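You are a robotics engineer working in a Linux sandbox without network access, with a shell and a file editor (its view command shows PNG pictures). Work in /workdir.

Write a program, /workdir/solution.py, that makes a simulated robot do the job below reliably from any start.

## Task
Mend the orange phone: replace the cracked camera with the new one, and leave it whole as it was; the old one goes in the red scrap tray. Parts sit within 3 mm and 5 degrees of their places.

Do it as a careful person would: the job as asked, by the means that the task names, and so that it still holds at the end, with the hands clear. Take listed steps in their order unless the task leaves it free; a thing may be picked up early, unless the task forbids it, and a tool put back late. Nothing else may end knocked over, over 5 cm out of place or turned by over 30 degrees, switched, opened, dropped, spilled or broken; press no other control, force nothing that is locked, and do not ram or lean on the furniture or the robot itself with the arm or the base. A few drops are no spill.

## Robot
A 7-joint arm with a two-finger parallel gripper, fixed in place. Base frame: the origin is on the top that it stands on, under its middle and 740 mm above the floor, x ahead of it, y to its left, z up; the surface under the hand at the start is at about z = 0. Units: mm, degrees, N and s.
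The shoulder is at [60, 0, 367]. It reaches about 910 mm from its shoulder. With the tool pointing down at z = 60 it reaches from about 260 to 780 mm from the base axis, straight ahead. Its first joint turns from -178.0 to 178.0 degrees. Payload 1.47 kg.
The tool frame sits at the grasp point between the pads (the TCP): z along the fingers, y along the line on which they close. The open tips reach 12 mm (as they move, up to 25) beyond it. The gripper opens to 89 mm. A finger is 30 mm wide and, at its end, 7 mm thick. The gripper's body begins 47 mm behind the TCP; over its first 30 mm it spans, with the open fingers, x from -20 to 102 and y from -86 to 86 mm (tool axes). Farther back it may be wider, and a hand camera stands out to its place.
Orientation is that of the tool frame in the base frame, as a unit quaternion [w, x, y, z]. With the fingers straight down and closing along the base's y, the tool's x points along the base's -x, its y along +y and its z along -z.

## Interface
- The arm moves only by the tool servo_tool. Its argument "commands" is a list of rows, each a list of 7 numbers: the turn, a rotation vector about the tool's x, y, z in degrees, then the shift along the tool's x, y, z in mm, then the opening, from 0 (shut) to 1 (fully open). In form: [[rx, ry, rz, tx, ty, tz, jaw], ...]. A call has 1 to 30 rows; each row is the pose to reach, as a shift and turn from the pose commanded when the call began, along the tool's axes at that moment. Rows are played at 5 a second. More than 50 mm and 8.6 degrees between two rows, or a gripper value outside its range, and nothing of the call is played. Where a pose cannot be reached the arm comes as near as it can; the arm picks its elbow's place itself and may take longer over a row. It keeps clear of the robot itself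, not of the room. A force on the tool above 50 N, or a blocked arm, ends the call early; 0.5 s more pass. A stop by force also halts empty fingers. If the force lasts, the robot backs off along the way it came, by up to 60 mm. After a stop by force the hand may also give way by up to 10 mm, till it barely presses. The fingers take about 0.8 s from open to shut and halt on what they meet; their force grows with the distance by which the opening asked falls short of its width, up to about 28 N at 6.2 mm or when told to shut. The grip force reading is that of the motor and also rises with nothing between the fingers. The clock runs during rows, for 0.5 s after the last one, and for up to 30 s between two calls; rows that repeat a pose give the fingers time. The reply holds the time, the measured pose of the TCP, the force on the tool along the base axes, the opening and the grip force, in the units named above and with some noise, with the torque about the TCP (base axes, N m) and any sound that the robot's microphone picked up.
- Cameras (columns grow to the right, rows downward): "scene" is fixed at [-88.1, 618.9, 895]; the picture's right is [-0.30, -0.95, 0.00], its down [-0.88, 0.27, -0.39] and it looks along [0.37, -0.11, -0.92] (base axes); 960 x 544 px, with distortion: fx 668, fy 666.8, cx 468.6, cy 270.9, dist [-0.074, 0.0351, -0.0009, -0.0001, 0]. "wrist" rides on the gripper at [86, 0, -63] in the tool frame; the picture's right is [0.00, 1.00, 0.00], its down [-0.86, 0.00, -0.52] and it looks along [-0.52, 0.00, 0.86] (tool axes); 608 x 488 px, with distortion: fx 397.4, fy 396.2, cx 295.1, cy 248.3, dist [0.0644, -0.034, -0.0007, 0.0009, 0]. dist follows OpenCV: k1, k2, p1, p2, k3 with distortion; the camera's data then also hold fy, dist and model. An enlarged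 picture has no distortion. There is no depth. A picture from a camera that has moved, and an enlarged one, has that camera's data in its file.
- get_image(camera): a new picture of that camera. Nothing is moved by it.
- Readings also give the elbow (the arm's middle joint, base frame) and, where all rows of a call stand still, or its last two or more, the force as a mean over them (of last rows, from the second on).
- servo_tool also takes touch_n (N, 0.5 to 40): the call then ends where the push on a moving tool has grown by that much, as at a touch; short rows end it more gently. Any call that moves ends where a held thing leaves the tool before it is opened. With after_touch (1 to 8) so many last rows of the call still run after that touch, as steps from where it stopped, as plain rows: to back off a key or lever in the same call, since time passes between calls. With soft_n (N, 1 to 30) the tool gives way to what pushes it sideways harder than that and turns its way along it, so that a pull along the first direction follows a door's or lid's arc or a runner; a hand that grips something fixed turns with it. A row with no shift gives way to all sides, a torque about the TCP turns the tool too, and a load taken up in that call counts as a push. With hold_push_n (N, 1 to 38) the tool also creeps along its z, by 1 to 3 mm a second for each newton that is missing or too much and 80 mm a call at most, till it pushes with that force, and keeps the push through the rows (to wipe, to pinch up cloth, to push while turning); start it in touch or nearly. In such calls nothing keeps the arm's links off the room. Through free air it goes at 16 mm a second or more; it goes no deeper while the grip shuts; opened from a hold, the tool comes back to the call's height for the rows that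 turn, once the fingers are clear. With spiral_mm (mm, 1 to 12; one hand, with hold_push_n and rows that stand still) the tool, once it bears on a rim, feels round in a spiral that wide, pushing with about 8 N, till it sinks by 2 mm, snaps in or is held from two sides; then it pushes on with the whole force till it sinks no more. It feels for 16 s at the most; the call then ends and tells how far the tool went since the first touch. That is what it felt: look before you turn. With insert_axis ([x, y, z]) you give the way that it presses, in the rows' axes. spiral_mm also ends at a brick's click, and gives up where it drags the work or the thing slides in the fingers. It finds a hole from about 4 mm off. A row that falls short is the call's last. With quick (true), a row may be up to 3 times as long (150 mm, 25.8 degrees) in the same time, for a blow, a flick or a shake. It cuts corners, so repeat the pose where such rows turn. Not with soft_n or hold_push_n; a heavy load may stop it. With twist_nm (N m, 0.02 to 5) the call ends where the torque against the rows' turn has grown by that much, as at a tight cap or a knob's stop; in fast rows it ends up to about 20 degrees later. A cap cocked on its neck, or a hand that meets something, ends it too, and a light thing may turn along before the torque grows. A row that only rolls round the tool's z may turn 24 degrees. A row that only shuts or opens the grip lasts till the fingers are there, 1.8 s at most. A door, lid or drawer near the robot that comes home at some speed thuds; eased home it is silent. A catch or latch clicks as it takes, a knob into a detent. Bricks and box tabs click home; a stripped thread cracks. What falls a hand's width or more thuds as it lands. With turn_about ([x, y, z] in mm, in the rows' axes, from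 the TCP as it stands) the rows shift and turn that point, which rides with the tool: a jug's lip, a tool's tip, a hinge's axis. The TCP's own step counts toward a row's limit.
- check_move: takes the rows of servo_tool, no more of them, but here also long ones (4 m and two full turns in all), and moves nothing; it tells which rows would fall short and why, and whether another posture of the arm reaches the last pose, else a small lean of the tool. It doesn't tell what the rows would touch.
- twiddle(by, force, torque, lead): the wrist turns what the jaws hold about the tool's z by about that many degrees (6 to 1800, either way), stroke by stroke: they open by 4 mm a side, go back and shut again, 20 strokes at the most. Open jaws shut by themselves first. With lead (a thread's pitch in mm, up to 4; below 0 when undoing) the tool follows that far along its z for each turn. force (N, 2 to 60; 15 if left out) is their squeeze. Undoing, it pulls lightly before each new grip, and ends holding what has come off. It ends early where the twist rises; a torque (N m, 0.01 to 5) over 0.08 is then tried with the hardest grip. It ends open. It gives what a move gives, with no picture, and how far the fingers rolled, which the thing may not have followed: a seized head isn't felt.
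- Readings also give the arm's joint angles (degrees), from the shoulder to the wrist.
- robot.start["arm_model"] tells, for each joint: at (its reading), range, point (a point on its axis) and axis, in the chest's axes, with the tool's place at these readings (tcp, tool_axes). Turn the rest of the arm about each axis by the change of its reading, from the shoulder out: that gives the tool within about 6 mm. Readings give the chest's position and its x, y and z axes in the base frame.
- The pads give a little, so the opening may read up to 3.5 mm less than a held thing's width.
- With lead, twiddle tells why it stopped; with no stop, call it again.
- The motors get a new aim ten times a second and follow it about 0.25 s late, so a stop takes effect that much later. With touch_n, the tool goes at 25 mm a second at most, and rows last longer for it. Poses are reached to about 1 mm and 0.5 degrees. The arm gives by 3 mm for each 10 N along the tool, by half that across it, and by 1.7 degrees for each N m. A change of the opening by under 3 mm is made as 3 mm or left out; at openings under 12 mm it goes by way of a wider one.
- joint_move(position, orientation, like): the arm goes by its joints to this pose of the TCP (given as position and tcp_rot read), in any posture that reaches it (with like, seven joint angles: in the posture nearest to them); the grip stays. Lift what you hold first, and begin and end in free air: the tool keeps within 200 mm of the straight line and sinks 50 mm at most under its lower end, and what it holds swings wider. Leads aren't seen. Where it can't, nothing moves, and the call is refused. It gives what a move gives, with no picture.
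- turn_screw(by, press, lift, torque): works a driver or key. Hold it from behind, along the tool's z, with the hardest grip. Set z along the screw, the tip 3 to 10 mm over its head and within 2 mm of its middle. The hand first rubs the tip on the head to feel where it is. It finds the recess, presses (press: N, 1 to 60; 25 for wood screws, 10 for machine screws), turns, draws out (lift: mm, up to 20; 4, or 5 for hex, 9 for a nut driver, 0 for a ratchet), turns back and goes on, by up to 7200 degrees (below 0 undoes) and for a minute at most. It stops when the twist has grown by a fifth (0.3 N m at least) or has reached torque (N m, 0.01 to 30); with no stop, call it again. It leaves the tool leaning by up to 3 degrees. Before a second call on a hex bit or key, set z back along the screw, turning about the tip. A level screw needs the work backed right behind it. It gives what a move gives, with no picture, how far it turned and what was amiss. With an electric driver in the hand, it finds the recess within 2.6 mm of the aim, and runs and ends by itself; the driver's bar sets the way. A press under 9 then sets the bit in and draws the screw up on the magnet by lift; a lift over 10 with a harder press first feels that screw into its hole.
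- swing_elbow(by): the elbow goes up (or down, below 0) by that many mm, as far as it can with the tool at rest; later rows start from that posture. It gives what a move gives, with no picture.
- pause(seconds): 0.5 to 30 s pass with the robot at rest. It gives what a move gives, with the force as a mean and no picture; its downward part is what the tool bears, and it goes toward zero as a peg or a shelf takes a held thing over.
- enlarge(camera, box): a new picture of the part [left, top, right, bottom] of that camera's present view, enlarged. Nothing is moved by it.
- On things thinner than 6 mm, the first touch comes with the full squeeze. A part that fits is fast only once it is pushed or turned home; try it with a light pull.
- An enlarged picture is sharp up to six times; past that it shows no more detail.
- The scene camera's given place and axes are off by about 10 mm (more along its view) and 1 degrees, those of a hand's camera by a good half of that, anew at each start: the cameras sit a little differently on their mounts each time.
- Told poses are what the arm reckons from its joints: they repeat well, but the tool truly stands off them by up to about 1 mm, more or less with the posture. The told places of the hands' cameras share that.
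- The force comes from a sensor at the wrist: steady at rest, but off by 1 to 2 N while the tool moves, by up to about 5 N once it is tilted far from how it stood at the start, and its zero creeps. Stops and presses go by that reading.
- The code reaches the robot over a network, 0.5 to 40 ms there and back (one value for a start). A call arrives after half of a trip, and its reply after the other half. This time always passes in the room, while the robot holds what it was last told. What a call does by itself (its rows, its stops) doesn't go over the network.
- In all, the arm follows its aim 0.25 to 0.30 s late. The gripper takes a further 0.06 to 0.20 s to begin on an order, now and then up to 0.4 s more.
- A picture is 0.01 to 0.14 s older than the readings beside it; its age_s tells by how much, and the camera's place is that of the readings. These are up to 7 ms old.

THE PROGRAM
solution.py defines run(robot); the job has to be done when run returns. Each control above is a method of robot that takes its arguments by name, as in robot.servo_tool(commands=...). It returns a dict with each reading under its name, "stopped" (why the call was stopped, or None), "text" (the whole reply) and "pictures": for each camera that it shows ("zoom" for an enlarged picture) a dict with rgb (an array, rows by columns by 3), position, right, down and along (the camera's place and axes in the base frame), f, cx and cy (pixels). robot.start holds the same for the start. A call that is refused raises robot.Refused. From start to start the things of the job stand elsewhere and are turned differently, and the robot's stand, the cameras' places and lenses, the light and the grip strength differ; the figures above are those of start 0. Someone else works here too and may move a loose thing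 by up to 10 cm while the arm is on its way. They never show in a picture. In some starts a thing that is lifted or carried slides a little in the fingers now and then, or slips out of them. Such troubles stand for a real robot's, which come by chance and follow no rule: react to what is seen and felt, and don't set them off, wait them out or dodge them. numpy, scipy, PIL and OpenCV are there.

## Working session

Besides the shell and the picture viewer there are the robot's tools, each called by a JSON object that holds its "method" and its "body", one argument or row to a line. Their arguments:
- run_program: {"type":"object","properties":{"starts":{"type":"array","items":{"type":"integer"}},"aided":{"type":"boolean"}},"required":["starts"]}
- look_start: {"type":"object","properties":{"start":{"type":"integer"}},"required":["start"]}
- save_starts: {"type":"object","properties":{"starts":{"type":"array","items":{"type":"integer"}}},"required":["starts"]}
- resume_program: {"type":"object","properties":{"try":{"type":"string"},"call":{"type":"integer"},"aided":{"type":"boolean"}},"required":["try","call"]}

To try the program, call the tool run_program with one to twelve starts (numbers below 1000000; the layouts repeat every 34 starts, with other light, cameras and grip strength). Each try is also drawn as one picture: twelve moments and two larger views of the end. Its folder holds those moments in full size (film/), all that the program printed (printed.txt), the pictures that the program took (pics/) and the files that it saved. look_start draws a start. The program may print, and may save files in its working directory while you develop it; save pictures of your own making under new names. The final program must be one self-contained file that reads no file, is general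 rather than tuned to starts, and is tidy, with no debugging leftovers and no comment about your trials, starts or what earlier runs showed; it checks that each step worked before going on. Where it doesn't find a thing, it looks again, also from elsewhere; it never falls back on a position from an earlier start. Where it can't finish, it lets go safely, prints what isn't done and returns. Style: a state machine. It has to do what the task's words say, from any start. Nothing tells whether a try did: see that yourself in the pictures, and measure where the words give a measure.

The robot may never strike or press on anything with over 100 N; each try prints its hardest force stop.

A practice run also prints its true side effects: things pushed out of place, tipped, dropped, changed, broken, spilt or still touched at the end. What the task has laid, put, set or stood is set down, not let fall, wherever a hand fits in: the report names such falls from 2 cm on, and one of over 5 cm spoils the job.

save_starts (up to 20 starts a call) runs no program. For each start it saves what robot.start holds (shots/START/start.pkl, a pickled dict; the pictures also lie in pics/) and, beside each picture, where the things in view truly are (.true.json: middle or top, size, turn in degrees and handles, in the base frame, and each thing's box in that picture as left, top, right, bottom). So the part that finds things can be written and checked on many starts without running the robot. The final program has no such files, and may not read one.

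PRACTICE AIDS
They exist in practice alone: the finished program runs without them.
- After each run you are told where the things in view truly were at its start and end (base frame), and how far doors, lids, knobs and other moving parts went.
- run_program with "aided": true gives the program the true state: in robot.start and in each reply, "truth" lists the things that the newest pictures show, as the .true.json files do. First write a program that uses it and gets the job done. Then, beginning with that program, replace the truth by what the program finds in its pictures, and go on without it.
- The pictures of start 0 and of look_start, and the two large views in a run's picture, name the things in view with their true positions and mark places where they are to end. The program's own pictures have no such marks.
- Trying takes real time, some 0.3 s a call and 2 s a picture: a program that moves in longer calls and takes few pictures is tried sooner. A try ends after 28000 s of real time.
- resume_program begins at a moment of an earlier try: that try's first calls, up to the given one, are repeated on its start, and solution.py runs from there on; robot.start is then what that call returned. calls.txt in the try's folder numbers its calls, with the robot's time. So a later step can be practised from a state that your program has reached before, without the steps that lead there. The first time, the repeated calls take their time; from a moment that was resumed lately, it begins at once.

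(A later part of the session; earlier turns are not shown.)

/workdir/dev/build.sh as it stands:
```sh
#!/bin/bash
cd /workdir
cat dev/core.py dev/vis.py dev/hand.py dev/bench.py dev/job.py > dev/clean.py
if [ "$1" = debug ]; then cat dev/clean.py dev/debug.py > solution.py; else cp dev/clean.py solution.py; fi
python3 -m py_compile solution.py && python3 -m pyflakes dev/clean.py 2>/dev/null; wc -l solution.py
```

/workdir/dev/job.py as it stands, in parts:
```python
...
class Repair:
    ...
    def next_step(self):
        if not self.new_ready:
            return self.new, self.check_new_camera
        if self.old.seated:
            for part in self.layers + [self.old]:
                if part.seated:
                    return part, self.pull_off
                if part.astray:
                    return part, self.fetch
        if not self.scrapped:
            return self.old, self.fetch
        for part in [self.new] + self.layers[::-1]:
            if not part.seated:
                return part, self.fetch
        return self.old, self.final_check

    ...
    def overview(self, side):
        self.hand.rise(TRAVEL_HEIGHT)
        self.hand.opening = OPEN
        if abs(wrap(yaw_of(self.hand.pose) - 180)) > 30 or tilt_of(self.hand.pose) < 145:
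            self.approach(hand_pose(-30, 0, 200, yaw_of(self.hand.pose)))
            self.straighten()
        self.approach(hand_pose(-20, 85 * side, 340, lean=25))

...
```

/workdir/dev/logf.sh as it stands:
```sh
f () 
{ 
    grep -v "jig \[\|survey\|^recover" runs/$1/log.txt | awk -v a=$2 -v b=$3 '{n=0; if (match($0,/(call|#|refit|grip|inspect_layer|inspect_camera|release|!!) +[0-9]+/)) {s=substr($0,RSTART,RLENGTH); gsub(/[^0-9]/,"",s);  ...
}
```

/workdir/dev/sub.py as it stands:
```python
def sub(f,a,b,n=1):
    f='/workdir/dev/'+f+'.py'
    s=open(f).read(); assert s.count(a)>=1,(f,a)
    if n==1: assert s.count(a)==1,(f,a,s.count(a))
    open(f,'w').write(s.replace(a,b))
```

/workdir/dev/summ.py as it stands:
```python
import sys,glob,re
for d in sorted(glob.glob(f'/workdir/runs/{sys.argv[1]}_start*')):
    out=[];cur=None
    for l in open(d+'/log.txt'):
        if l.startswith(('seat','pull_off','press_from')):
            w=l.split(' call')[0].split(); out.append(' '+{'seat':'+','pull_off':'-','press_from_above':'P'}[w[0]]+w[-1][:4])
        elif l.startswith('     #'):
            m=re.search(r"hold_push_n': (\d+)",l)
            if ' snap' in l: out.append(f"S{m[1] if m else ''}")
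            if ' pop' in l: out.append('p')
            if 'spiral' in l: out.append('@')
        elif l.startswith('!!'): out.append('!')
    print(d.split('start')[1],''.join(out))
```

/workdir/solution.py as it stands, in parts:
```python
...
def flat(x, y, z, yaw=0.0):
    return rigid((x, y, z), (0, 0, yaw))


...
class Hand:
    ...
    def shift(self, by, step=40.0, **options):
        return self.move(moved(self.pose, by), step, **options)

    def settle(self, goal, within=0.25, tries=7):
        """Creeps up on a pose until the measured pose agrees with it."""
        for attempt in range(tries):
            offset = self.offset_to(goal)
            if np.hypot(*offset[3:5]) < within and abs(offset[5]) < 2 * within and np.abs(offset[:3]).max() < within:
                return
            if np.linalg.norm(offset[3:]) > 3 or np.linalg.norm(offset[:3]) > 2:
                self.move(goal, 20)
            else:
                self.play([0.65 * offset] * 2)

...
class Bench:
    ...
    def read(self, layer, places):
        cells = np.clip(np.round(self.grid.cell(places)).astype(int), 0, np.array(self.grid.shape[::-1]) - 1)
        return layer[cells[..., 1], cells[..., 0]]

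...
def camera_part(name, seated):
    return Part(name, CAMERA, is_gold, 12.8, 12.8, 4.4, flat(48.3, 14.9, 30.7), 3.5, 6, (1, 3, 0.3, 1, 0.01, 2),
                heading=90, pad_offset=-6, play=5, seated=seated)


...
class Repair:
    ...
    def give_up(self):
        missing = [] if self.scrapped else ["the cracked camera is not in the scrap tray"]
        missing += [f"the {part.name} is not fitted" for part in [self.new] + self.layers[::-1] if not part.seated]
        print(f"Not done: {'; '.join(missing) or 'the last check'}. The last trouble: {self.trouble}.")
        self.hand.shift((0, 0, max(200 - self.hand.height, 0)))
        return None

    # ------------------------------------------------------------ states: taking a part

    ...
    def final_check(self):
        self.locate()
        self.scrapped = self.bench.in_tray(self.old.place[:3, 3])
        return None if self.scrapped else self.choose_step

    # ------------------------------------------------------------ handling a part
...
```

{"method": "run_program", "body": {
  "starts": [111,114,102,115,116,117,118,119,120,121,136,137],
  "aided": true
}}

```text
start 111: the program ran to its end; ended at 656 s after 529 calls; force stops 0; side effects: none; picture: runs/074_start111/film.png
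truly, at the start (base frame, mm): opened chassis middle [594.0, 212.0, 23.0], turned -135.0 degrees; rear shell middle [594.0, 212.0, 30.0], turned -135.0 degrees; new camera middle [541.0, 386.0, 2.0], turned -170.0 degrees; bumper case middle [594.0, 212.0, 31.0], turned -135.0 degrees; red scrap tray top [479.0, 163.0, 6.0], turned 178.0 degrees; round cell middle [330.0, -76.0, 35.0], turned -85.0 degrees; scrap tray middle [479.0, 163.0, 10.0], turned 178.0 degrees; contact plate middle [380.0, -139.0, 19.0], turned -133.0 degrees; round cell middle [293.0, -39.0, 35.0], turned -135.0 degrees; repair leaflet middle [795.0, 81.0, 133.0], turned -127.0 degrees
truly, at the end (base frame, mm): rear shell middle [594.0, 212.0, 30.0], turned -135.0 degrees; bumper case middle [594.0, 212.0, 31.0], turned -135.0 degrees; cracked camera middle [479.0, 157.0, 8.0], turned -135.0 degrees; red scrap tray top [479.0, 163.0, 6.0], turned 178.0 degrees; scrap tray middle [479.0, 163.0, 10.0], turned 178.0 degrees; repair leaflet middle [795.0, 81.0, 133.0], turned -127.0 degrees
calls 529 t 655.6 real 558

start 114: the program ran to its end; ended at 630 s after 497 calls; force stops 0; side effects: none; picture: runs/074_start114/film.png
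truly, at the start (base frame, mm): opened chassis middle [594.0, 212.0, 23.0], turned -135.0 degrees; rear shell middle [594.0, 212.0, 30.0], turned -135.0 degrees; new camera middle [659.0, 271.0, 2.0], turned -11.0 degrees; bumper case middle [594.0, 212.0, 31.0], turned -135.0 degrees; red scrap tray top [702.0, 405.0, 4.0], turned -104.0 degrees; contact plate middle [380.0, -139.0, 19.0], turned -133.0 degrees; repair leaflet middle [731.0, -38.0, 133.0], turned -140.0 degrees; power bank leaflet middle [370.0, -434.0, 133.0], turned -135.0 degrees
truly, at the end (base frame, mm): opened chassis middle [594.0, 212.0, 23.0], turned -135.0 degrees; rear shell middle [594.0, 212.0, 30.0], turned -135.0 degrees; bumper case middle [594.0, 212.0, 31.0], turned -135.0 degrees; cracked camera middle [692.0, 390.0, 6.0], turned -148.0 degrees; red scrap tray top [702.0, 405.0, 4.0], turned -104.0 degrees; scrap tray middle [702.0, 405.0, 8.0], turned -104.0 degrees; repair leaflet middle [731.0, -38.0, 133.0], turned -140.0 degrees
calls 497 t 630.3 real 559

start 102: the program ran to its end; ended at 700 s after 527 calls; force stops 0; side effects: none; picture: runs/074_start102/film.png
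truly, at the start (base frame, mm): rear shell middle [220.0, 520.0, 30.0], turned -90.0 degrees; new camera middle [312.0, 568.0, 2.0], turned 46.0 degrees; bumper case middle [220.0, 520.0, 31.0], turned -90.0 degrees; red scrap tray top [275.0, 665.0, 4.0], turned -90.0 degrees; repair leaflet middle [481.0, 493.0, 133.0], turned -79.0 degrees; contact plate middle [317.0, 120.0, 19.0], turned -88.0 degrees; round cell middle [237.0, 130.0, 35.0], turned -40.0 degrees; round cell middle [237.0, 88.0, 35.0], turned 60.0 degrees; round cell middle [185.0, 130.0, 35.0], turned -90.0 degrees; round cell middle [237.0, 46.0, 35.0], turned 160.0 degrees; charger board middle [317.0, 5.0, 19.0], turned -92.0 degrees; round cell middle [185.0, 88.0, 35.0], turned 10.0 degrees; power bank leaflet middle [519.0, -95.0, 133.0], turned -90.0 degrees; round cell middle [237.0, 4.0, 35.0], turned -100.0 degrees; round cell middle [185.0, 46.0, 35.0], turned 110.0 degrees
truly, at the end (base frame, mm): opened chassis middle [220.0, 520.0, 23.0], turned -90.0 degrees; rear shell middle [220.0, 520.0, 30.0], turned -90.0 degrees; bumper case middle [220.0, 520.0, 31.0], turned -90.0 degrees; cracked camera middle [268.0, 664.0, 6.0], turned -90.0 degrees; red scrap tray top [275.0, 665.0, 4.0], turned -90.0 degrees; scrap tray middle [275.0, 665.0, 8.0], turned -90.0 degrees; repair leaflet middle [481.0, 493.0, 133.0], turned -79.0 degrees
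calls 527 t 699.6 real 611

start 115: the program ran to its end; ended at 711 s after 553 calls; force stops 0; side effects: none; picture: runs/074_start115/film.png
truly, at the start (base frame, mm): opened chassis middle [354.0, -594.0, 23.0], turned 135.0 degrees; rear shell middle [354.0, -594.0, 30.0], turned 135.0 degrees; new camera middle [283.0, -583.0, 7.0], turned 157.0 degrees; bumper case middle [354.0, -594.0, 31.0], turned 135.0 degrees; red scrap tray top [450.0, -500.0, 4.0], turned 123.0 degrees; contact plate middle [2.0, -380.0, 19.0], turned 137.0 degrees; power bank leaflet middle [-292.0, -370.0, 133.0], turned 135.0 degrees; charger board middle [-79.0, -298.0, 19.0], turned 133.0 degrees; round cell middle [36.0, -301.0, 35.0], turned -75.0 degrees; round cell middle [6.0, -271.0, 35.0], turned 25.0 degrees; round cell middle [66.0, -330.0, 35.0], turned -175.0 degrees; round cell middle [-23.0, -241.0, 35.0], turned 125.0 degrees; round cell middle [73.0, -264.0, 35.0], turned -125.0 degrees; round cell middle [43.0, -234.0, 35.0], turned -25.0 degrees; round cell middle [103.0, -293.0, 35.0], turned 135.0 degrees; round cell middle [14.0, -204.0, 35.0], turned 75.0 degrees
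truly, at the end (base frame, mm): opened chassis middle [354.0, -594.0, 23.0], turned 135.0 degrees; rear shell middle [354.0, -594.0, 30.0], turned 135.0 degrees; bumper case middle [354.0, -594.0, 31.0], turned 135.0 degrees; cracked camera middle [440.0, -504.0, 6.0], turned 135.0 degrees; red scrap tray top [450.0, -500.0, 4.0], turned 123.0 degrees; scrap tray middle [450.0, -500.0, 8.0], turned 123.0 degrees; repair leaflet middle [159.0, -733.0, 133.0], turned 142.0 degrees
calls 553 t 710.7 real 616

start 116: the program ran to its end; ended at 722 s after 561 calls; force stops 0; side effects: none; picture: runs/074_start116/film.png
truly, at the start (base frame, mm): rear shell middle [453.0, 71.0, 30.0], turned -135.0 degrees; new camera middle [424.0, 176.0, 2.0], turned 52.0 degrees; bumper case middle [453.0, 71.0, 31.0], turned -135.0 degrees; red scrap tray top [594.0, 134.0, 4.0], turned -135.0 degrees; repair leaflet middle [571.0, -162.0, 133.0], turned -132.0 degrees; scrap tray middle [594.0, 134.0, 8.0], turned -135.0 degrees; contact plate middle [238.0, -281.0, 19.0], turned -133.0 degrees
truly, at the end (base frame, mm): cracked camera middle [588.0, 138.0, 6.0], turned -135.0 degrees; red scrap tray top [594.0, 134.0, 4.0], turned -135.0 degrees; scrap tray middle [594.0, 134.0, 8.0], turned -135.0 degrees; repair leaflet middle [571.0, -162.0, 133.0], turned -132.0 degrees
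262 pick_up the new camera is not where it was
calls 561 t 721.5 real 631

start 117: the program ran to its end; ended at 656 s after 526 calls; force stops 0; side effects: none; picture: runs/074_start117/film.png
truly, at the start (base frame, mm): opened chassis middle [594.0, 212.0, 23.0], turned -135.0 degrees; rear shell middle [594.0, 212.0, 30.0], turned -135.0 degrees; new camera middle [556.0, 119.0, 4.0], turned -111.0 degrees; bumper case middle [594.0, 212.0, 31.0], turned -135.0 degrees; red scrap tray top [699.0, 278.0, 4.0], turned -106.0 degrees; round cell middle [293.0, -39.0, 35.0], turned -135.0 degrees; round cell middle [330.0, -76.0, 35.0], turned -85.0 degrees; round cell middle [234.0, -98.0, 35.0], turned 65.0 degrees; contact plate middle [380.0, -139.0, 19.0], turned -133.0 degrees; round cell middle [204.0, -128.0, 35.0], turned 165.0 degrees; repair leaflet middle [723.0, -24.0, 133.0], turned -123.0 degrees
truly, at the end (base frame, mm): opened chassis middle [594.0, 212.0, 23.0], turned -135.0 degrees; rear shell middle [594.0, 212.0, 30.0], turned -135.0 degrees; bumper case middle [594.0, 212.0, 31.0], turned -135.0 degrees; cracked camera middle [693.0, 281.0, 6.0], turned -135.0 degrees; red scrap tray top [700.0, 278.0, 4.0], turned -106.0 degrees; scrap tray middle [700.0, 278.0, 8.0], turned -106.0 degrees; repair leaflet middle [723.0, -24.0, 133.0], turned -123.0 degrees
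384 pick_up the rear shell is not where it was
calls 526 t 656.4 real 597

start 118: the program ran to its end; ended at 728 s after 570 calls; force stops 0; side effects: none; picture: runs/074_start118/film.png
truly, at the start (base frame, mm): rear shell middle [523.0, 141.0, 30.0], turned -135.0 degrees; new camera middle [701.0, 209.0, 2.0], turned 119.0 degrees; bumper case middle [523.0, 141.0, 31.0], turned -135.0 degrees; red scrap tray top [443.0, 286.0, 4.0], turned -2.0 degrees; repair leaflet middle [655.0, -106.0, 133.0], turned -142.0 degrees; contact plate middle [309.0, -210.0, 19.0], turned -133.0 degrees; round cell middle [259.0, -146.0, 35.0], turned -85.0 degrees; round cell middle [230.0, -176.0, 35.0], turned 15.0 degrees; round cell middle [223.0, -110.0, 35.0], turned -135.0 degrees; round cell middle [200.0, -206.0, 35.0], turned 115.0 degrees; round cell middle [193.0, -139.0, 35.0], turned -35.0 degrees; charger board middle [228.0, -291.0, 19.0], turned -137.0 degrees; round cell middle [163.0, -169.0, 35.0], turned 65.0 degrees; round cell middle [170.0, -236.0, 35.0], turned -145.0 degrees; power bank leaflet middle [299.0, -505.0, 133.0], turned -135.0 degrees; round cell middle [134.0, -199.0, 35.0], turned 165.0 degrees
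truly, at the end (base frame, mm): 
188 scrap a move was cut short (stopped in row 12: the held thing left the tool; the commanded pose is now the measured one)
calls 570 t 727.8 real 617

start 119: the program ran to its end; ended at 709 s after 560 calls; force stops 0; side effects: none; picture: runs/074_start119/film.png
truly, at the start (base frame, mm): opened chassis middle [523.0, 141.0, 23.0], turned -135.0 degrees; rear shell middle [523.0, 141.0, 30.0], turned -135.0 degrees; new camera middle [533.0, 38.0, 2.0], turned 152.0 degrees; bumper case middle [523.0, 141.0, 31.0], turned -135.0 degrees; red scrap tray top [637.0, 200.0, 4.0], turned 179.0 degrees; scrap tray middle [637.0, 200.0, 8.0], turned 179.0 degrees; repair leaflet middle [676.0, -52.0, 133.0], turned -132.0 degrees
truly, at the end (base frame, mm): opened chassis middle [523.0, 141.0, 23.0], turned -135.0 degrees; rear shell middle [523.0, 141.0, 30.0], turned -135.0 degrees; bumper case middle [523.0, 141.0, 31.0], turned -135.0 degrees; cracked camera middle [638.0, 191.0, 6.0], turned -135.0 degrees; red scrap tray top [637.0, 200.0, 4.0], turned 179.0 degrees; scrap tray middle [637.0, 200.0, 8.0], turned 179.0 degrees; repair leaflet middle [676.0, -52.0, 133.0], turned -132.0 degrees
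calls 560 t 709.4 real 615

start 120: the program ran to its end; ended at 735 s after 567 calls; force stops 0; side effects: none; picture: runs/074_start120/film.png
truly, at the start (base frame, mm): opened chassis middle [220.0, 520.0, 23.0], turned -90.0 degrees; rear shell middle [220.0, 520.0, 30.0], turned -90.0 degrees; new camera middle [100.0, 463.0, 2.0], turned 91.0 degrees; bumper case middle [220.0, 520.0, 31.0], turned -90.0 degrees; red scrap tray top [290.0, 642.0, 4.0], turned -127.0 degrees; scrap tray middle [290.0, 642.0, 8.0], turned -127.0 degrees; repair leaflet middle [495.0, 474.0, 133.0], turned -92.0 degrees
truly, at the end (base frame, mm): opened chassis middle [220.0, 520.0, 23.0], turned -90.0 degrees; rear shell middle [220.0, 520.0, 30.0], turned -90.0 degrees; bumper case middle [220.0, 520.0, 31.0], turned -90.0 degrees; cracked camera middle [297.0, 638.0, 6.0], turned -90.0 degrees; red scrap tray top [291.0, 643.0, 4.0], turned -127.0 degrees; scrap tray middle [291.0, 643.0, 8.0], turned -127.0 degrees; repair leaflet middle [495.0, 474.0, 133.0], turned -92.0 degrees
calls 567 t 735.1 real 634

start 121: the program ran to its end; ended at 680 s after 529 calls; force stops 0; side effects: none; picture: runs/074_start121/film.png
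truly, at the start (base frame, mm): opened chassis middle [594.0, 212.0, 23.0], turned -135.0 degrees; rear shell middle [594.0, 212.0, 30.0], turned -135.0 degrees; new camera middle [636.0, 379.0, 2.0], turned -136.0 degrees; bumper case middle [594.0, 212.0, 31.0], turned -135.0 degrees; red scrap tray top [460.0, 279.0, 4.0], turned -146.0 degrees; round cell middle [330.0, -76.0, 35.0], turned -85.0 degrees; contact plate middle [380.0, -139.0, 19.0], turned -133.0 degrees; round cell middle [293.0, -39.0, 35.0], turned -135.0 degrees; round cell middle [300.0, -105.0, 35.0], turned 15.0 degrees; round cell middle [264.0, -69.0, 35.0], turned -35.0 degrees; round cell middle [271.0, -135.0, 35.0], turned 115.0 degrees; round cell middle [234.0, -98.0, 35.0], turned 65.0 degrees; round cell middle [241.0, -165.0, 35.0], turned -145.0 degrees; charger board middle [298.0, -221.0, 19.0], turned -137.0 degrees; round cell middle [204.0, -128.0, 35.0], turned 165.0 degrees; repair leaflet middle [776.0, 26.0, 133.0], turned -130.0 degrees
truly, at the end (base frame, mm): opened chassis middle [594.0, 212.0, 23.0], turned -135.0 degrees; rear shell middle [594.0, 212.0, 30.0], turned -135.0 degrees; bumper case middle [594.0, 212.0, 31.0], turned -135.0 degrees; cracked camera middle [458.0, 286.0, 6.0], turned -135.0 degrees; red scrap tray top [461.0, 279.0, 4.0], turned -146.0 degrees; scrap tray middle [461.0, 279.0, 8.0], turned -146.0 degrees; repair leaflet middle [776.0, 26.0, 133.0], turned -130.0 degrees
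calls 529 t 679.5 real 588

start 136: the program ran to its end; ended at 732 s after 568 calls; force stops 0; side effects: none; picture: runs/074_start136/film.png
truly, at the start (base frame, mm): opened chassis middle [220.0, 520.0, 23.0], turned -90.0 degrees; rear shell middle [220.0, 520.0, 30.0], turned -90.0 degrees; new camera middle [312.0, 568.0, 2.0], turned 46.0 degrees; bumper case middle [220.0, 520.0, 31.0], turned -90.0 degrees; red scrap tray top [275.0, 665.0, 4.0], turned -90.0 degrees; scrap tray middle [275.0, 665.0, 8.0], turned -90.0 degrees
truly, at the end (base frame, mm): opened chassis middle [220.0, 520.0, 23.0], turned -90.0 degrees; rear shell middle [220.0, 520.0, 30.0], turned -90.0 degrees; bumper case middle [220.0, 520.0, 31.0], turned -90.0 degrees; cracked camera middle [268.0, 650.0, 6.0], turned -90.0 degrees; red scrap tray top [275.0, 665.0, 4.0], turned -90.0 degrees; scrap tray middle [275.0, 665.0, 8.0], turned -90.0 degrees; repair leaflet middle [481.0, 493.0, 133.0], turned -79.0 degrees
485 pick_up the bumper case slid in the fingers
calls 568 t 731.5 real 656

start 137: the program ran to its end; ended at 636 s after 497 calls; force stops 0; side effects: none; picture: runs/074_start137/film.png
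truly, at the start (base frame, mm): opened chassis middle [520.0, -220.0, 23.0], turned -180.0 degrees; rear shell middle [520.0, -220.0, 30.0], turned -180.0 degrees; new camera middle [495.0, -96.0, 2.0], turned 107.0 degrees; bumper case middle [520.0, -220.0, 31.0], turned -180.0 degrees; red scrap tray top [626.0, -317.0, 4.0], turned -126.0 degrees; repair leaflet middle [453.0, -519.0, 133.0], turned 180.0 degrees; round cell middle [130.0, -237.0, 35.0], turned -130.0 degrees; round cell middle [130.0, -185.0, 35.0], turned 180.0 degrees; contact plate middle [120.0, -317.0, 19.0], turned -178.0 degrees; round cell middle [88.0, -237.0, 35.0], turned -30.0 degrees; round cell middle [88.0, -185.0, 35.0], turned -80.0 degrees; scrap tray middle [626.0, -317.0, 8.0], turned -126.0 degrees; round cell middle [46.0, -237.0, 35.0], turned 70.0 degrees; round cell middle [46.0, -185.0, 35.0], turned 20.0 degrees; round cell middle [4.0, -237.0, 35.0], turned 170.0 degrees; charger board middle [5.0, -317.0, 19.0], turned 178.0 degrees
truly, at the end (base frame, mm): opened chassis middle [520.0, -220.0, 23.0], turned -180.0 degrees; rear shell middle [520.0, -220.0, 30.0], turned 180.0 degrees; bumper case middle [520.0, -220.0, 31.0], turned 180.0 degrees; cracked camera middle [622.0, -312.0, 6.0], turned -180.0 degrees; red scrap tray top [626.0, -317.0, 4.0], turned -126.0 degrees; scrap tray middle [626.0, -317.0, 8.0], turned -126.0 degrees; repair leaflet middle [453.0, -519.0, 133.0], turned 180.0 degrees
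calls 497 t 636.3 real 579
```

```bash
cd /workdir; python3 /tmp/st.py 'runs/074*/log.txt'; python3 dev/summ.py 074; for r in 067 074; do echo $r spirals $(cat runs/${r}_*/log.txt | grep -c spiral) inserts $(cat runs/${r}_*/log.txt | grep -c "^ *insert") failed $(cat runs/${r}_*/log.txt | grep "^ *insert" | grep -c False) pfa $(cat runs/${r}_*/log.txt | grep -c "^press_from"); done; python3 - <<'E'
from PIL import Image
ims=[Image.open(f'/workdir/runs/074_start{n}/film.png').crop((0,600,1280,1000)) for n in (116,118)]
o=Image.new('RGB',(1280,800))
for k,i in enumerate(ims): o.paste(i,(0,400*k))
o.save('/tmp/a.png')
E
```

```text
11
hold u,v | release-seen | snap-seen | seen | old | oldhold | spiral
[-0.33 -5.85  0.24  0.55 -0.08  0.61 48.47 14.68 48.66 14.79 -0.3  -5.9   0.09]
[0.43 0.48 0.28 0.42 0.3  0.4  0.15 0.2  0.2  0.16 0.59 0.4  0.29]
u slope [0.44 0.38] 0.6780781114440277
u slope [0.41 0.05] 0.5868906232079023
v slope [0.34 2.54] 0.38698126092054114
v slope [0.37 2.79] 0.4462564180470628
corr hold u / old hold u 0.8207059532206846 seen/old 0.3089318983325302 -0.033274318828506025
spiral vs hold u [(-1.5, np.float64(0.0), np.int64(1)), (-1, np.float64(0.0), np.int64(3)), (-0.5, np.float64(0.25), np.int64(4)), (0, np.float64(0.0), np.int64(2)), (0.5, np.float64(0.0), np.int64(1))]
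spiral vs hold v [(-7, np.float64(0.0), np.int64(5)), (-6, np.float64(0.17), np.int64(6))]
102  -casep -shelp -shiep -bracp -camep +cameS14 +bracS8 +shieS14 +shelS20 +case@S26
111  -casep -shelp -shiep -bracp -camep +cameS8 +bracS8 +shieS14 +shelS26 +case@S20
114  -casep -shelp -shiep -bracp -camep +cameS20 +bracS14 +shieS14 +shelS26 +case@S32
115  -casep -shelp -shiep -bracp -camep +came@S20 +bracS8 +shieS26 +shelS26 +case@S26
116  -casep -shelp -shiep -bracp -camep +came! +cameS6@ +bracS14 +shieS14 +shelS32 +case@S26
117  -casep -shelp -shiep -bracp -camep +cameS20pS +bracS8 +shieS20! +shelS26 +caseS32
118  -casep -shelp -shiep -bracp -camep! +cameS8 +bracS8 +shieS20 +shelS26 +caseS26
119  -casep -shelp -shiep -bracp -camep +cameS14 +bracS8 +shieS26 +shelS26 +case@S26
120  -casep -shelp -shiep -bracp -camep +cameS14 +bracS14 +shieS20 +shelS26 +caseS32
121  -casep -shelp -shiep -bracp -camep +cameS14 +bracS14 +shieS26 +shelS26 +case@S20
136  -casep -shelp -shiep -bracp -camep +cameS14 +bracS8 +shieS20 +shelS20! +case@S32
137  -casep -shelp -shiep -bracp -camep +cameS14 +bracS14 +shieS26 +shelS26 +case@S26
067 spirals 20 inserts 56 failed 0 pfa 1
074 spirals 11 inserts 60 failed 0 pfa 0
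```

View /tmp/a.png

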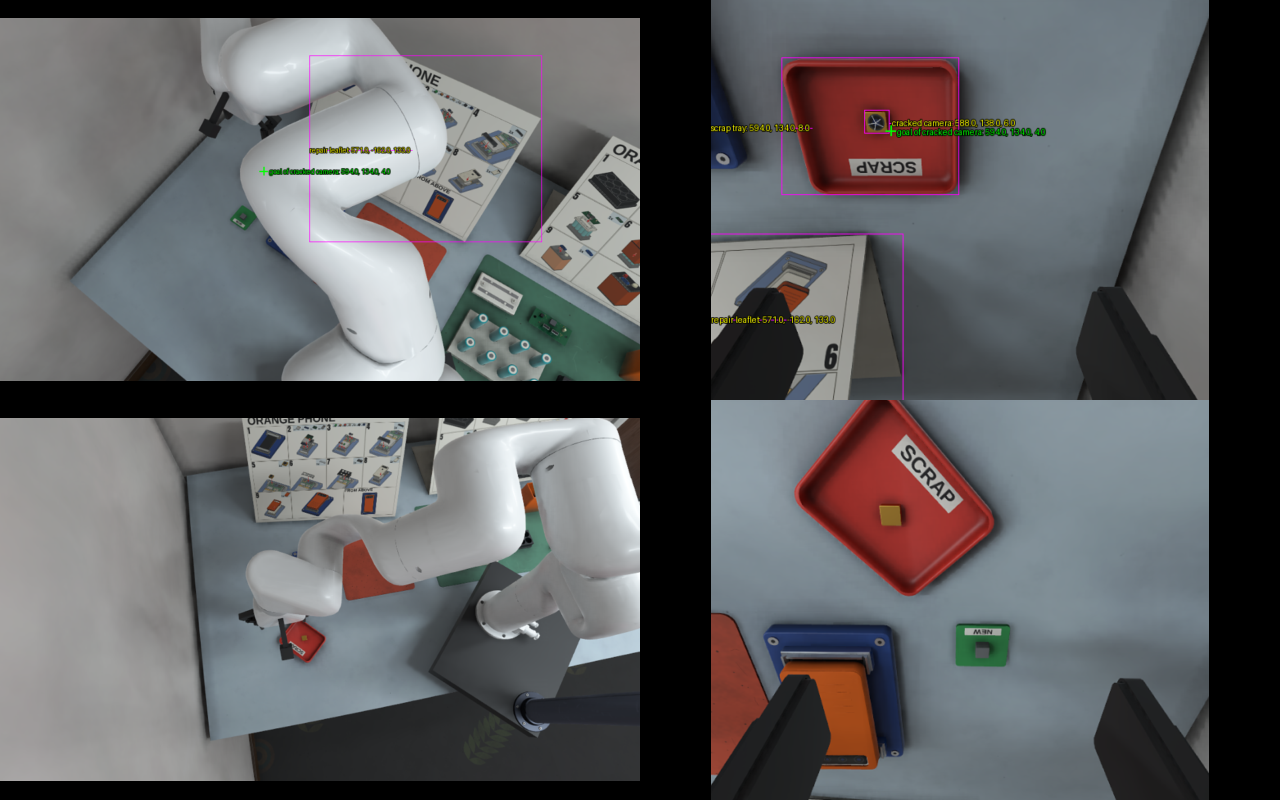

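```bash
cd /workdir; . dev/logf.sh; grep -A22 "^seat new camera" runs/074_start117/log.txt | cut -c1-170 | sed 's/  */ /g' | head -22; echo; f 074_start136 465 568 | head -50
```

```text
seat new camera call 233 t 305.6
 jig [ 0.3 0. -0. 0.1] [ 47. 49. -29. 98. 33. 43. -43.]
 refit 240 [49.1 14.5 46.1 0.3 -0.3 0.6] share 1.00 moved [ 0.5 -0.4 -0. 0.2 -0. 0.2] truth [48.6 13.7 43. ] top 47.0 yaw 1.0 tilt 1
 # 248 {'touch_n': 2.5} [48. 21.4 54. ] F [0.6 0.2 1.1] w 12.7 stopped in row 3: touch
 insert 248 home [48. 21.2 52.7] 90.1 at [48. 21.4 54. ] 90.0 True
 # 249 {'hold_push_n': 8, 'soft_n': 2} [48.3 21.9 53.7] F [-1.6 -0.3 6.9] w 12.7 
 # 250 {'hold_push_n': 14, 'soft_n': 2} [48.5 21.8 53.6] F [-3.1 -0.5 12.5] w 12.7 
 # 251 {'hold_push_n': 20, 'soft_n': 2} [48.5 21.1 52.8] F [-3.6 -0.7 17.8] w 12.7 snap 
 # 252 {'hold_push_n': 8, 'soft_n': 2} [48.5 21.1 52.9] F [3. 0.4 9.2] w 13.3 
 # 255 {} [48.4 20.9 53. ] F [2. 0.2 4.9] w 13.3 pop 
 # 257 {} [48.2 20.8 53.1] F [ 0.6 -0. 0.3] w 17.9 snap 
 release 258 [48.6 14.6 31. 0. 0. -0. ]
check_seat new camera call 258 t 338.1
 refit 261 [48.2 14.7 30.7 0.5 -0. 0.6] share 0.98 moved [-0.1 -0.2 -0. 0.5 -0. 0.6] truth [47.9 13. 28. ] top 31.0 yaw 0.0 tilt 0
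 jig [-0.4 0.3 -0.2 -0.1] [ 47. 41. -27. 102. 26. 44. -129.]
 survey 270 tray [ 27.8 123.2 15.4 0. 0. 29. ]
fetch lens bracket call 270 t 353.8
 inspect_layer 276 [ 74.8 -204.7 7.6 0. 0. -0.3] -> [ 75.8 -204.8 7.6 0. 0. 0. ] truth [ 76.1 -205.7 4.2] top 8.0 yaw 0.1 tilt 0
pick_up lens bracket call 276 t 359.3
 refit 280 [ 75.5 -204.6 7.3 0. 0. -0.2] share 1.00 moved [-0.3 0.2 -0.3 0. 0. -0.3] truth [ 76.1 -205.7 4.2] top 8.0 yaw 0.1 tilt 0
 grip 287 tool [ 75.6 -204.9 26.9] head -180 w 48.1 hold [ 0.1 0.4 19.6]
seat lens bracket call 288 t 374.9

 refit 468 [ -10.5 -130.2 12.9 0. -0. 0. ] share 0.66 moved [-1.2 -0.2 -0.1 0. -0. 0. ] truth [ -9.3 -130.4 7.7] top 13.0 yaw 0.0 tilt 0
 grip 478 tool [ -10.1 -130. 26.7] head -180 w 45.3 hold [ 0.4 -0.1 13.8]
 # 480 {} [ -9.9 -129.7 32.9] F [ 0.1 -0.4 -0.3] w 44.4 stopped in row 6: the held thing left the tool
 # 483 {'touch_n': 3} [ -10.2 -129.6 31.7] F [ 0. -0.5 -0.1] w 44.4 stopped in row 4: touch
 release 485 [ -10.6 -129.8 13. 0. 0. 0.2]
!! 485 the bumper case slid in the fingers
fetch bumper case call 494 t 641.3
 inspect_layer 500 [ -10.6 -129.8 13. 0. 0. 0.2] -> [ -9.3 -130.5 13. 0. 0. 0.2] truth [ -9.4 -131.4 7.8] top 13.0 yaw 0.0 tilt 0
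pick_up bumper case call 500 t 646.4
 refit 504 [ -10.7 -130.7 12.7 0. -0. 0.3] share 0.66 moved [-1.4 -0.1 -0.3 0. -0. 0.1] truth [ -9.4 -131.4 7.8] top 13.0 yaw 0.0 tilt 0
 # 512 {} [ -11. -129.9 25.7] F [-0.1 -0.3 2.1] w 43.9 stopped in row 2: the held thing left the tool
 grip 514 tool [ -11. -129.9 25.7] head -180 w 43.9 hold [-0.2 -0.8 13. ]
seat bumper case call 518 t 664.9
 refit 529 [-1.3 0.9 55.1 0.1 0.2 0.1] share 0.74 moved [-0.6 0.9 0.1 0. 0.2 -0.1] truth [ 0.7 0.4 49.7] top 56.0 yaw 0.0 tilt 0
 # 537 {'touch_n': 2.5} [ 0.2 0.2 55.2] F [-0.6 0. 0.6] w 61.6 stopped in row 2: touch
 # 538 {'hold_push_n': 6, 'spiral_mm': 3} [-0.1 -0.5 47.3] F [-0.9 -1.2 5.2] w 61.6 stopped in row 3: it sank and bears again, or is held from two sides
 insert 539 home [ 0.4 -0.2 46.3] -179.7 at [-0.3 -0.5 47.3] -179.4 True
 # 540 {'hold_push_n': 8, 'soft_n': 2} [-0.1 -0.1 47. ] F [-0.6 -2.3 7.2] w 61.6 
 # 541 {'hold_push_n': 14, 'soft_n': 2} [-0.1 -0.1 46.9] F [-0.9 -2.8 12.5] w 61.6 
 # 542 {'hold_push_n': 20, 'soft_n': 2} [-0. 0. 46.8] F [-0.9 -3. 18.5] w 61.6 
 # 543 {'hold_push_n': 26, 'soft_n': 2} [ 0.1 -0.1 46.9] F [-0.9 -3.5 24.8] w 61.6 
 # 544 {'hold_push_n': 32, 'soft_n': 2} [-0.3 -0.1 45.5] F [-1.2 -2.7 29.2] w 61.6 snap 
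 # 545 {'hold_push_n': 20, 'soft_n': 2} [-0.3 -0.1 45.5] F [ 0.7 2.3 21.3] w 61.6 
 # 546 {'hold_push_n': 8, 'soft_n': 2} [-0.2 -0.1 45.5] F [ 1.3 3.1 10.9] w 61.6 
 release 551 [-0.6 -0. 35.5 0. 0. 0.1]
check_seat bumper case call 551 t 713.8
 refit 554 [-0.1 -0.3 36.1 0. 0.2 0.2] share 0.94 moved [-0.2 -0.2 -0.3 0. 0.2 -0. ] truth [ 1.7 -0.6 30.7] top 37.0 yaw 0.0 tilt 0
final_check cracked camera call 562 t 726.4
 inspect_camera 568 [ 48.7 130.5 7.4] -> [ 48.4 130.4 7.2 0. 0. 0.5] up truth [ 49.7 129.6 5.8] top 9.0 yaw 0.0 tilt 0
```

```bash
cd /workdir/dev; python3 - <<'EOF'
from sub import sub
sub('job', 'flat(48.3, 14.9, 30.7)', 'flat(48.4, 15.1, 30.7)')
sub('job', '''        return None if self.scrapped else self.choose_step
''', '''        return self.withdraw if self.scrapped else self.choose_step

    def withdraw(self):
        self.hand.shift((0, 0, max(200 - self.hand.height, 0)))
        return None
''')
sub('job', '''        self.hand.shift((0, 0, max(200 - self.hand.height, 0)))
        return None

    # ------------------------------------------------------------ states: taking a part''', '''        return self.withdraw

    # ------------------------------------------------------------ states: taking a part''')
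EOF
cd /workdir; dev/build.sh; awk 'length>120' solution.py | wc -l; python3 - <<'E'
import ast,re
s=open('/workdir/solution.py').read(); t=ast.parse(s)
names=set()
for n in ast.walk(t):
    if isinstance(n,(ast.FunctionDef,ast.ClassDef)): names.add(n.name)
    if isinstance(n,ast.Name) and isinstance(n.ctx,ast.Store): names.add(n.id)
    if isinstance(n,ast.Attribute) and isinstance(n.ctx,ast.Store): names.add(n.attr)
    if isinstance(n,ast.arg): names.add(n.arg)
print([n for n in names if len(re.findall(r'\b'+n+r'\b',s))<2])
E
grep -n "open(\|print(\|truth\|debug\|TODO" solution.py; grep -n "#" solution.py | grep -v "# ---"
```

```text
1755 solution.py
0
['attempt']
1099:        print(f"Not done: {'; '.join(missing) or 'the last check'}. The last trouble: {self.trouble}.")
704:    Block(flat(-55, 0, 24), 20, 68), Block(flat(55, 0, 24), 20, 68),                # the jig's clamps
705:    Block(flat(0, 0, 27), 121, 58), Block(flat(-48, 0, 33.3), 17, 54),              # chassis, speaker box
706:    Block(flat(-11, 0, 31.3), 54, 49), Block(flat(26, 0.7, 30.7), 11, 42),          # battery, chip can and SIM reader
707:    Block(flat(48, -7, 30.7), 11, 24),                                              # the other two cameras
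748:        self.stand = []     # the green plate for the new camera and the post on it
871:    bite: float                 # how far the fingertips reach below the part's top
872:    entry: float                # how far above its seat the part is still free
873:    slack: tuple                # how it may have shifted and turned in the fingers
875:    pad_offset: float = 0.0     # where the part lies along the tool's x
876:    play: float = 9.0           # how much wider than the part the fingers open
878:    squeeze: float = 0.0        # the opening asked in a grip: a soft part is not squeezed flat
879:    blank: np.ndarray = None    # places on it of one shade, which tell it from things with a like outline
880:    attitude: str = "up"        # or down, leaning, standing
882:    astray: bool = False        # it left the fingers and may lie in the way
885:    bad_grasps: list = field(default_factory=list)      # poses of the tool at which a grip came to nothing
953:CASE_CROWN = 0.5        # the case's back stands this much higher than its edges show
954:TIP_GAP = 0.8           # between the fingertips and what a camera lies on
955:CORNER_OFFSET = -11.0   # a leaning hand holds a part at the corner of its fingers
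956:HOVER = 22.0            # the last look at a part is taken from this far above its grasp
959:              Block(flat(47.5, 15, 26.6), 5, 11)]      # battery label, SIM reader, contact in the socket
972:        self.part = self.new    # the part being worked on
973:        self.hold = None        # its pose in the tool frame while it is gripped
```

```bash
cd /workdir/dev; python3 - <<'EOF'
from sub import sub
sub('job', '''        return self.withdraw if self.scrapped else self.choose_step

    def withdraw(self):
        self.hand.shift((0, 0, max(200 - self.hand.height, 0)))
        return None
''', '''        if not self.scrapped:
            return self.choose_step
        self.overview(0)
        return None
''')
sub('job', '''        return self.withdraw

''', '''        self.hand.shift((0, 0, max(200 - self.hand.height, 0)))
        return None

''')
sub('hand', 'for attempt in range(tries):', 'for _ in range(tries):')
EOF
cd /workdir; dev/build.sh; diff dev/job.py dev/job_v8.py; cp dev/job.py dev/job_v9.py; cp solution.py dev/solution_v9.py; md5sum solution.py
```

```text
1755 solution.py
100c100
<     return Part(name, CAMERA, is_gold, 12.8, 12.8, 4.4, flat(48.4, 15.1, 30.7), 3.5, 6, (1, 3, 0.3, 1, 0.01, 2),
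---
>     return Part(name, CAMERA, is_gold, 12.8, 12.8, 4.4, flat(48.3, 14.9, 30.7), 3.5, 6, (1, 3, 0.3, 1, 0.01, 2),
418,421c418
<         if not self.scrapped:
<             return self.choose_step
<         self.overview(0)
<         return None
---
>         return None if self.scrapped else self.choose_step
2381fac08531505b0d20dc5ed8f8d1f6  solution.py
```

{"method": "run_program", "body": {
  "starts": [20,21,22,23,24,25,26,27,28,29]
}}

```text
start 20: the program ran to its end; ended at 637 s after 502 calls; force stops 0; side effects: none; picture: runs/075_start20/film.png
truly, at the start (base frame, mm): rear shell middle [488.0, 106.0, 30.0], turned -135.0 degrees; new camera middle [441.0, 223.0, 2.0], turned 93.0 degrees; bumper case middle [488.0, 106.0, 31.0], turned -135.0 degrees; red scrap tray top [597.0, 173.0, 4.0], turned 79.0 degrees; scrap tray middle [597.0, 173.0, 8.0], turned 79.0 degrees; repair leaflet middle [678.0, -88.0, 133.0], turned -138.0 degrees
truly, at the end (base frame, mm): rear shell middle [488.0, 106.0, 30.0], turned -135.0 degrees; bumper case middle [488.0, 106.0, 31.0], turned -135.0 degrees; cracked camera middle [590.0, 173.0, 6.0], turned -135.0 degrees; red scrap tray top [597.0, 173.0, 4.0], turned 79.0 degrees; scrap tray middle [597.0, 173.0, 8.0], turned 79.0 degrees; repair leaflet middle [678.0, -88.0, 133.0], turned -138.0 degrees

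start 21: the program ran to its end; ended at 659 s after 510 calls; force stops 0; side effects: none; picture: runs/075_start21/film.png
truly, at the start (base frame, mm): opened chassis middle [594.0, 212.0, 23.0], turned -135.0 degrees; rear shell middle [594.0, 212.0, 30.0], turned -135.0 degrees; new camera middle [494.0, 376.0, 2.0], turned 23.0 degrees; bumper case middle [594.0, 212.0, 31.0], turned -135.0 degrees; red scrap tray top [699.0, 390.0, 4.0], turned -53.0 degrees
truly, at the end (base frame, mm): rear shell middle [594.0, 212.0, 30.0], turned -135.0 degrees; bumper case middle [594.0, 212.0, 31.0], turned -135.0 degrees; cracked camera middle [694.0, 387.0, 6.0], turned -149.0 degrees; red scrap tray top [699.0, 390.0, 4.0], turned -53.0 degrees; scrap tray middle [699.0, 390.0, 8.0], turned -53.0 degrees; repair leaflet middle [805.0, 22.0, 133.0], turned -134.0 degrees

start 22: the program ran to its end; ended at 878 s after 655 calls; force stops 0; side effects: none; picture: runs/075_start22/film.png
truly, at the start (base frame, mm): opened chassis middle [488.0, 106.0, 23.0], turned -135.0 degrees; rear shell middle [488.0, 106.0, 30.0], turned -135.0 degrees; new camera middle [439.0, 169.0, 14.0], turned 35.0 degrees; bumper case middle [488.0, 106.0, 31.0], turned -135.0 degrees; red scrap tray top [451.0, -4.0, 6.0], turned 142.0 degrees
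truly, at the end (base frame, mm): rear shell middle [488.0, 106.0, 30.0], turned -135.0 degrees; bumper case middle [488.0, 106.0, 31.0], turned -134.0 degrees; cracked camera middle [456.0, 5.0, 8.0], turned -135.0 degrees; red scrap tray top [451.0, -4.0, 6.0], turned 142.0 degrees; scrap tray middle [451.0, -4.0, 10.0], turned 142.0 degrees; repair leaflet middle [638.0, -111.0, 133.0], turned -129.0 degrees

start 23: the program ran to its end; ended at 651 s after 514 calls; force stops 0; side effects: none; picture: runs/075_start23/film.png
truly, at the start (base frame, mm): opened chassis middle [523.0, 141.0, 23.0], turned -135.0 degrees; rear shell middle [523.0, 141.0, 30.0], turned -135.0 degrees; new camera middle [470.0, 277.0, 2.0], turned 8.0 degrees; bumper case middle [523.0, 141.0, 31.0], turned -135.0 degrees; red scrap tray top [648.0, 229.0, 4.0], turned -33.0 degrees; scrap tray middle [648.0, 229.0, 8.0], turned -33.0 degrees
truly, at the end (base frame, mm): rear shell middle [523.0, 141.0, 30.0], turned -135.0 degrees; bumper case middle [523.0, 141.0, 31.0], turned -135.0 degrees; cracked camera middle [643.0, 223.0, 6.0], turned -135.0 degrees; red scrap tray top [648.0, 229.0, 4.0], turned -33.0 degrees; scrap tray middle [648.0, 229.0, 8.0], turned -33.0 degrees; repair leaflet middle [641.0, -124.0, 133.0], turned -131.0 degrees

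start 24: the program ran to its end; ended at 768 s after 585 calls; force stops 0; side effects: none; picture: runs/075_start24/film.png
truly, at the start (base frame, mm): opened chassis middle [417.0, 106.0, 23.0], turned -135.0 degrees; rear shell middle [417.0, 106.0, 30.0], turned -135.0 degrees; new camera middle [466.0, 174.0, 2.0], turned -164.0 degrees; bumper case middle [417.0, 106.0, 31.0], turned -135.0 degrees; red scrap tray top [550.0, 244.0, 4.0], turned -43.0 degrees; scrap tray middle [550.0, 244.0, 8.0], turned -43.0 degrees; repair leaflet middle [558.0, -115.0, 133.0], turned -130.0 degrees; round cell middle [117.0, -145.0, 35.0], turned -135.0 degrees; round cell middle [153.0, -182.0, 35.0], turned -85.0 degrees
truly, at the end (base frame, mm): opened chassis middle [417.0, 106.0, 23.0], turned -135.0 degrees; rear shell middle [417.0, 106.0, 30.0], turned -135.0 degrees; bumper case middle [417.0, 106.0, 31.0], turned -135.0 degrees; cracked camera middle [545.0, 238.0, 6.0], turned -135.0 degrees; red scrap tray top [550.0, 244.0, 4.0], turned -43.0 degrees; repair leaflet middle [558.0, -115.0, 133.0], turned -130.0 degrees; scrap tray middle [550.0, 244.0, 8.0], turned -43.0 degrees

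start 25: the program ran to its end; ended at 669 s after 515 calls; force stops 0; side effects: none; picture: runs/075_start25/film.png
truly, at the start (base frame, mm): opened chassis middle [523.0, 141.0, 23.0], turned -135.0 degrees; rear shell middle [523.0, 141.0, 30.0], turned -135.0 degrees; new camera middle [626.0, 72.0, 2.0], turned -157.0 degrees; bumper case middle [523.0, 141.0, 31.0], turned -135.0 degrees; red scrap tray top [621.0, 198.0, 4.0], turned -149.0 degrees; contact plate middle [309.0, -210.0, 19.0], turned -133.0 degrees; round cell middle [259.0, -146.0, 35.0], turned -85.0 degrees; repair leaflet middle [701.0, -75.0, 133.0], turned -131.0 degrees; round cell middle [230.0, -176.0, 35.0], turned 15.0 degrees; charger board middle [228.0, -291.0, 19.0], turned -137.0 degrees; round cell middle [200.0, -206.0, 35.0], turned 115.0 degrees; power bank leaflet middle [299.0, -505.0, 133.0], turned -135.0 degrees; round cell middle [223.0, -110.0, 35.0], turned -135.0 degrees; round cell middle [193.0, -139.0, 35.0], turned -35.0 degrees; round cell middle [170.0, -236.0, 35.0], turned -145.0 degrees; round cell middle [163.0, -169.0, 35.0], turned 65.0 degrees
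truly, at the end (base frame, mm): opened chassis middle [523.0, 141.0, 23.0], turned -135.0 degrees; rear shell middle [523.0, 141.0, 30.0], turned -135.0 degrees; bumper case middle [523.0, 141.0, 31.0], turned -135.0 degrees; cracked camera middle [624.0, 189.0, 6.0], turned -135.0 degrees; red scrap tray top [621.0, 198.0, 4.0], turned -149.0 degrees; scrap tray middle [621.0, 198.0, 8.0], turned -149.0 degrees; repair leaflet middle [701.0, -75.0, 133.0], turned -131.0 degrees

start 26: the program ran to its end; ended at 639 s after 490 calls; force stops 0; side effects: none; picture: runs/075_start26/film.png
truly, at the start (base frame, mm): opened chassis middle [220.0, 520.0, 23.0], turned -90.0 degrees; rear shell middle [220.0, 520.0, 30.0], turned -90.0 degrees; new camera middle [34.0, 583.0, 2.0], turned 145.0 degrees; bumper case middle [220.0, 520.0, 31.0], turned -90.0 degrees; red scrap tray top [265.0, 630.0, 4.0], turned -158.0 degrees; round cell middle [185.0, 130.0, 35.0], turned -90.0 degrees; round cell middle [237.0, 130.0, 35.0], turned -40.0 degrees; round cell middle [185.0, 88.0, 35.0], turned 10.0 degrees; scrap tray middle [265.0, 630.0, 8.0], turned -158.0 degrees; round cell middle [237.0, 88.0, 35.0], turned 60.0 degrees; round cell middle [185.0, 46.0, 35.0], turned 110.0 degrees
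truly, at the end (base frame, mm): rear shell middle [220.0, 520.0, 30.0], turned -90.0 degrees; bumper case middle [220.0, 520.0, 31.0], turned -90.0 degrees; cracked camera middle [266.0, 624.0, 6.0], turned -90.0 degrees; red scrap tray top [265.0, 630.0, 4.0], turned -158.0 degrees; scrap tray middle [265.0, 630.0, 8.0], turned -158.0 degrees; repair leaflet middle [487.0, 531.0, 133.0], turned -92.0 degrees

start 27: the program ran to its end; ended at 653 s after 504 calls; force stops 0; side effects: none; picture: runs/075_start27/film.png
truly, at the start (base frame, mm): rear shell middle [417.0, 106.0, 30.0], turned -135.0 degrees; new camera middle [335.0, 243.0, 2.0], turned -145.0 degrees; bumper case middle [417.0, 106.0, 31.0], turned -135.0 degrees; red scrap tray top [550.0, 228.0, 4.0], turned 101.0 degrees; repair leaflet middle [560.0, -134.0, 133.0], turned -129.0 degrees; scrap tray middle [550.0, 228.0, 8.0], turned 101.0 degrees
truly, at the end (base frame, mm): rear shell middle [417.0, 106.0, 30.0], turned -135.0 degrees; bumper case middle [417.0, 106.0, 31.0], turned -135.0 degrees; cracked camera middle [541.0, 225.0, 6.0], turned -135.0 degrees; red scrap tray top [551.0, 228.0, 4.0], turned 101.0 degrees; scrap tray middle [551.0, 228.0, 8.0], turned 101.0 degrees; repair leaflet middle [560.0, -134.0, 133.0], turned -129.0 degrees

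start 28: the program ran to its end; ended at 634 s after 499 calls; force stops 0; side effects: none; picture: runs/075_start28/film.png
truly, at the start (base frame, mm): opened chassis middle [523.0, 141.0, 23.0], turned -135.0 degrees; rear shell middle [523.0, 141.0, 30.0], turned -135.0 degrees; new camera middle [531.0, 329.0, 2.0], turned -28.0 degrees; bumper case middle [523.0, 141.0, 31.0], turned -135.0 degrees; red scrap tray top [633.0, 206.0, 4.0], turned -131.0 degrees; scrap tray middle [633.0, 206.0, 8.0], turned -131.0 degrees
truly, at the end (base frame, mm): opened chassis middle [523.0, 141.0, 23.0], turned -135.0 degrees; rear shell middle [523.0, 141.0, 30.0], turned -136.0 degrees; bumper case middle [523.0, 141.0, 31.0], turned -136.0 degrees; cracked camera middle [627.0, 209.0, 6.0], turned -135.0 degrees; red scrap tray top [633.0, 206.0, 4.0], turned -131.0 degrees; scrap tray middle [633.0, 206.0, 8.0], turned -131.0 degrees; repair leaflet middle [633.0, -120.0, 133.0], turned -126.0 degrees

start 29: the program ran to its end; ended at 636 s after 507 calls; force stops 0; side effects: none; picture: runs/075_start29/film.png
truly, at the start (base frame, mm): opened chassis middle [488.0, 106.0, 23.0], turned -135.0 degrees; rear shell middle [488.0, 106.0, 30.0], turned -135.0 degrees; new camera middle [596.0, 236.0, 2.0], turned 66.0 degrees; bumper case middle [488.0, 106.0, 31.0], turned -135.0 degrees; red scrap tray top [472.0, 304.0, 4.0], turned -165.0 degrees; scrap tray middle [472.0, 304.0, 8.0], turned -165.0 degrees
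truly, at the end (base frame, mm): rear shell middle [488.0, 106.0, 30.0], turned -135.0 degrees; bumper case middle [488.0, 106.0, 31.0], turned -135.0 degrees; cracked camera middle [475.0, 294.0, 6.0], turned -135.0 degrees; red scrap tray top [473.0, 304.0, 4.0], turned -165.0 degrees; repair leaflet middle [638.0, -85.0, 133.0], turned -132.0 degrees; scrap tray middle [473.0, 304.0, 8.0], turned -165.0 degrees
```

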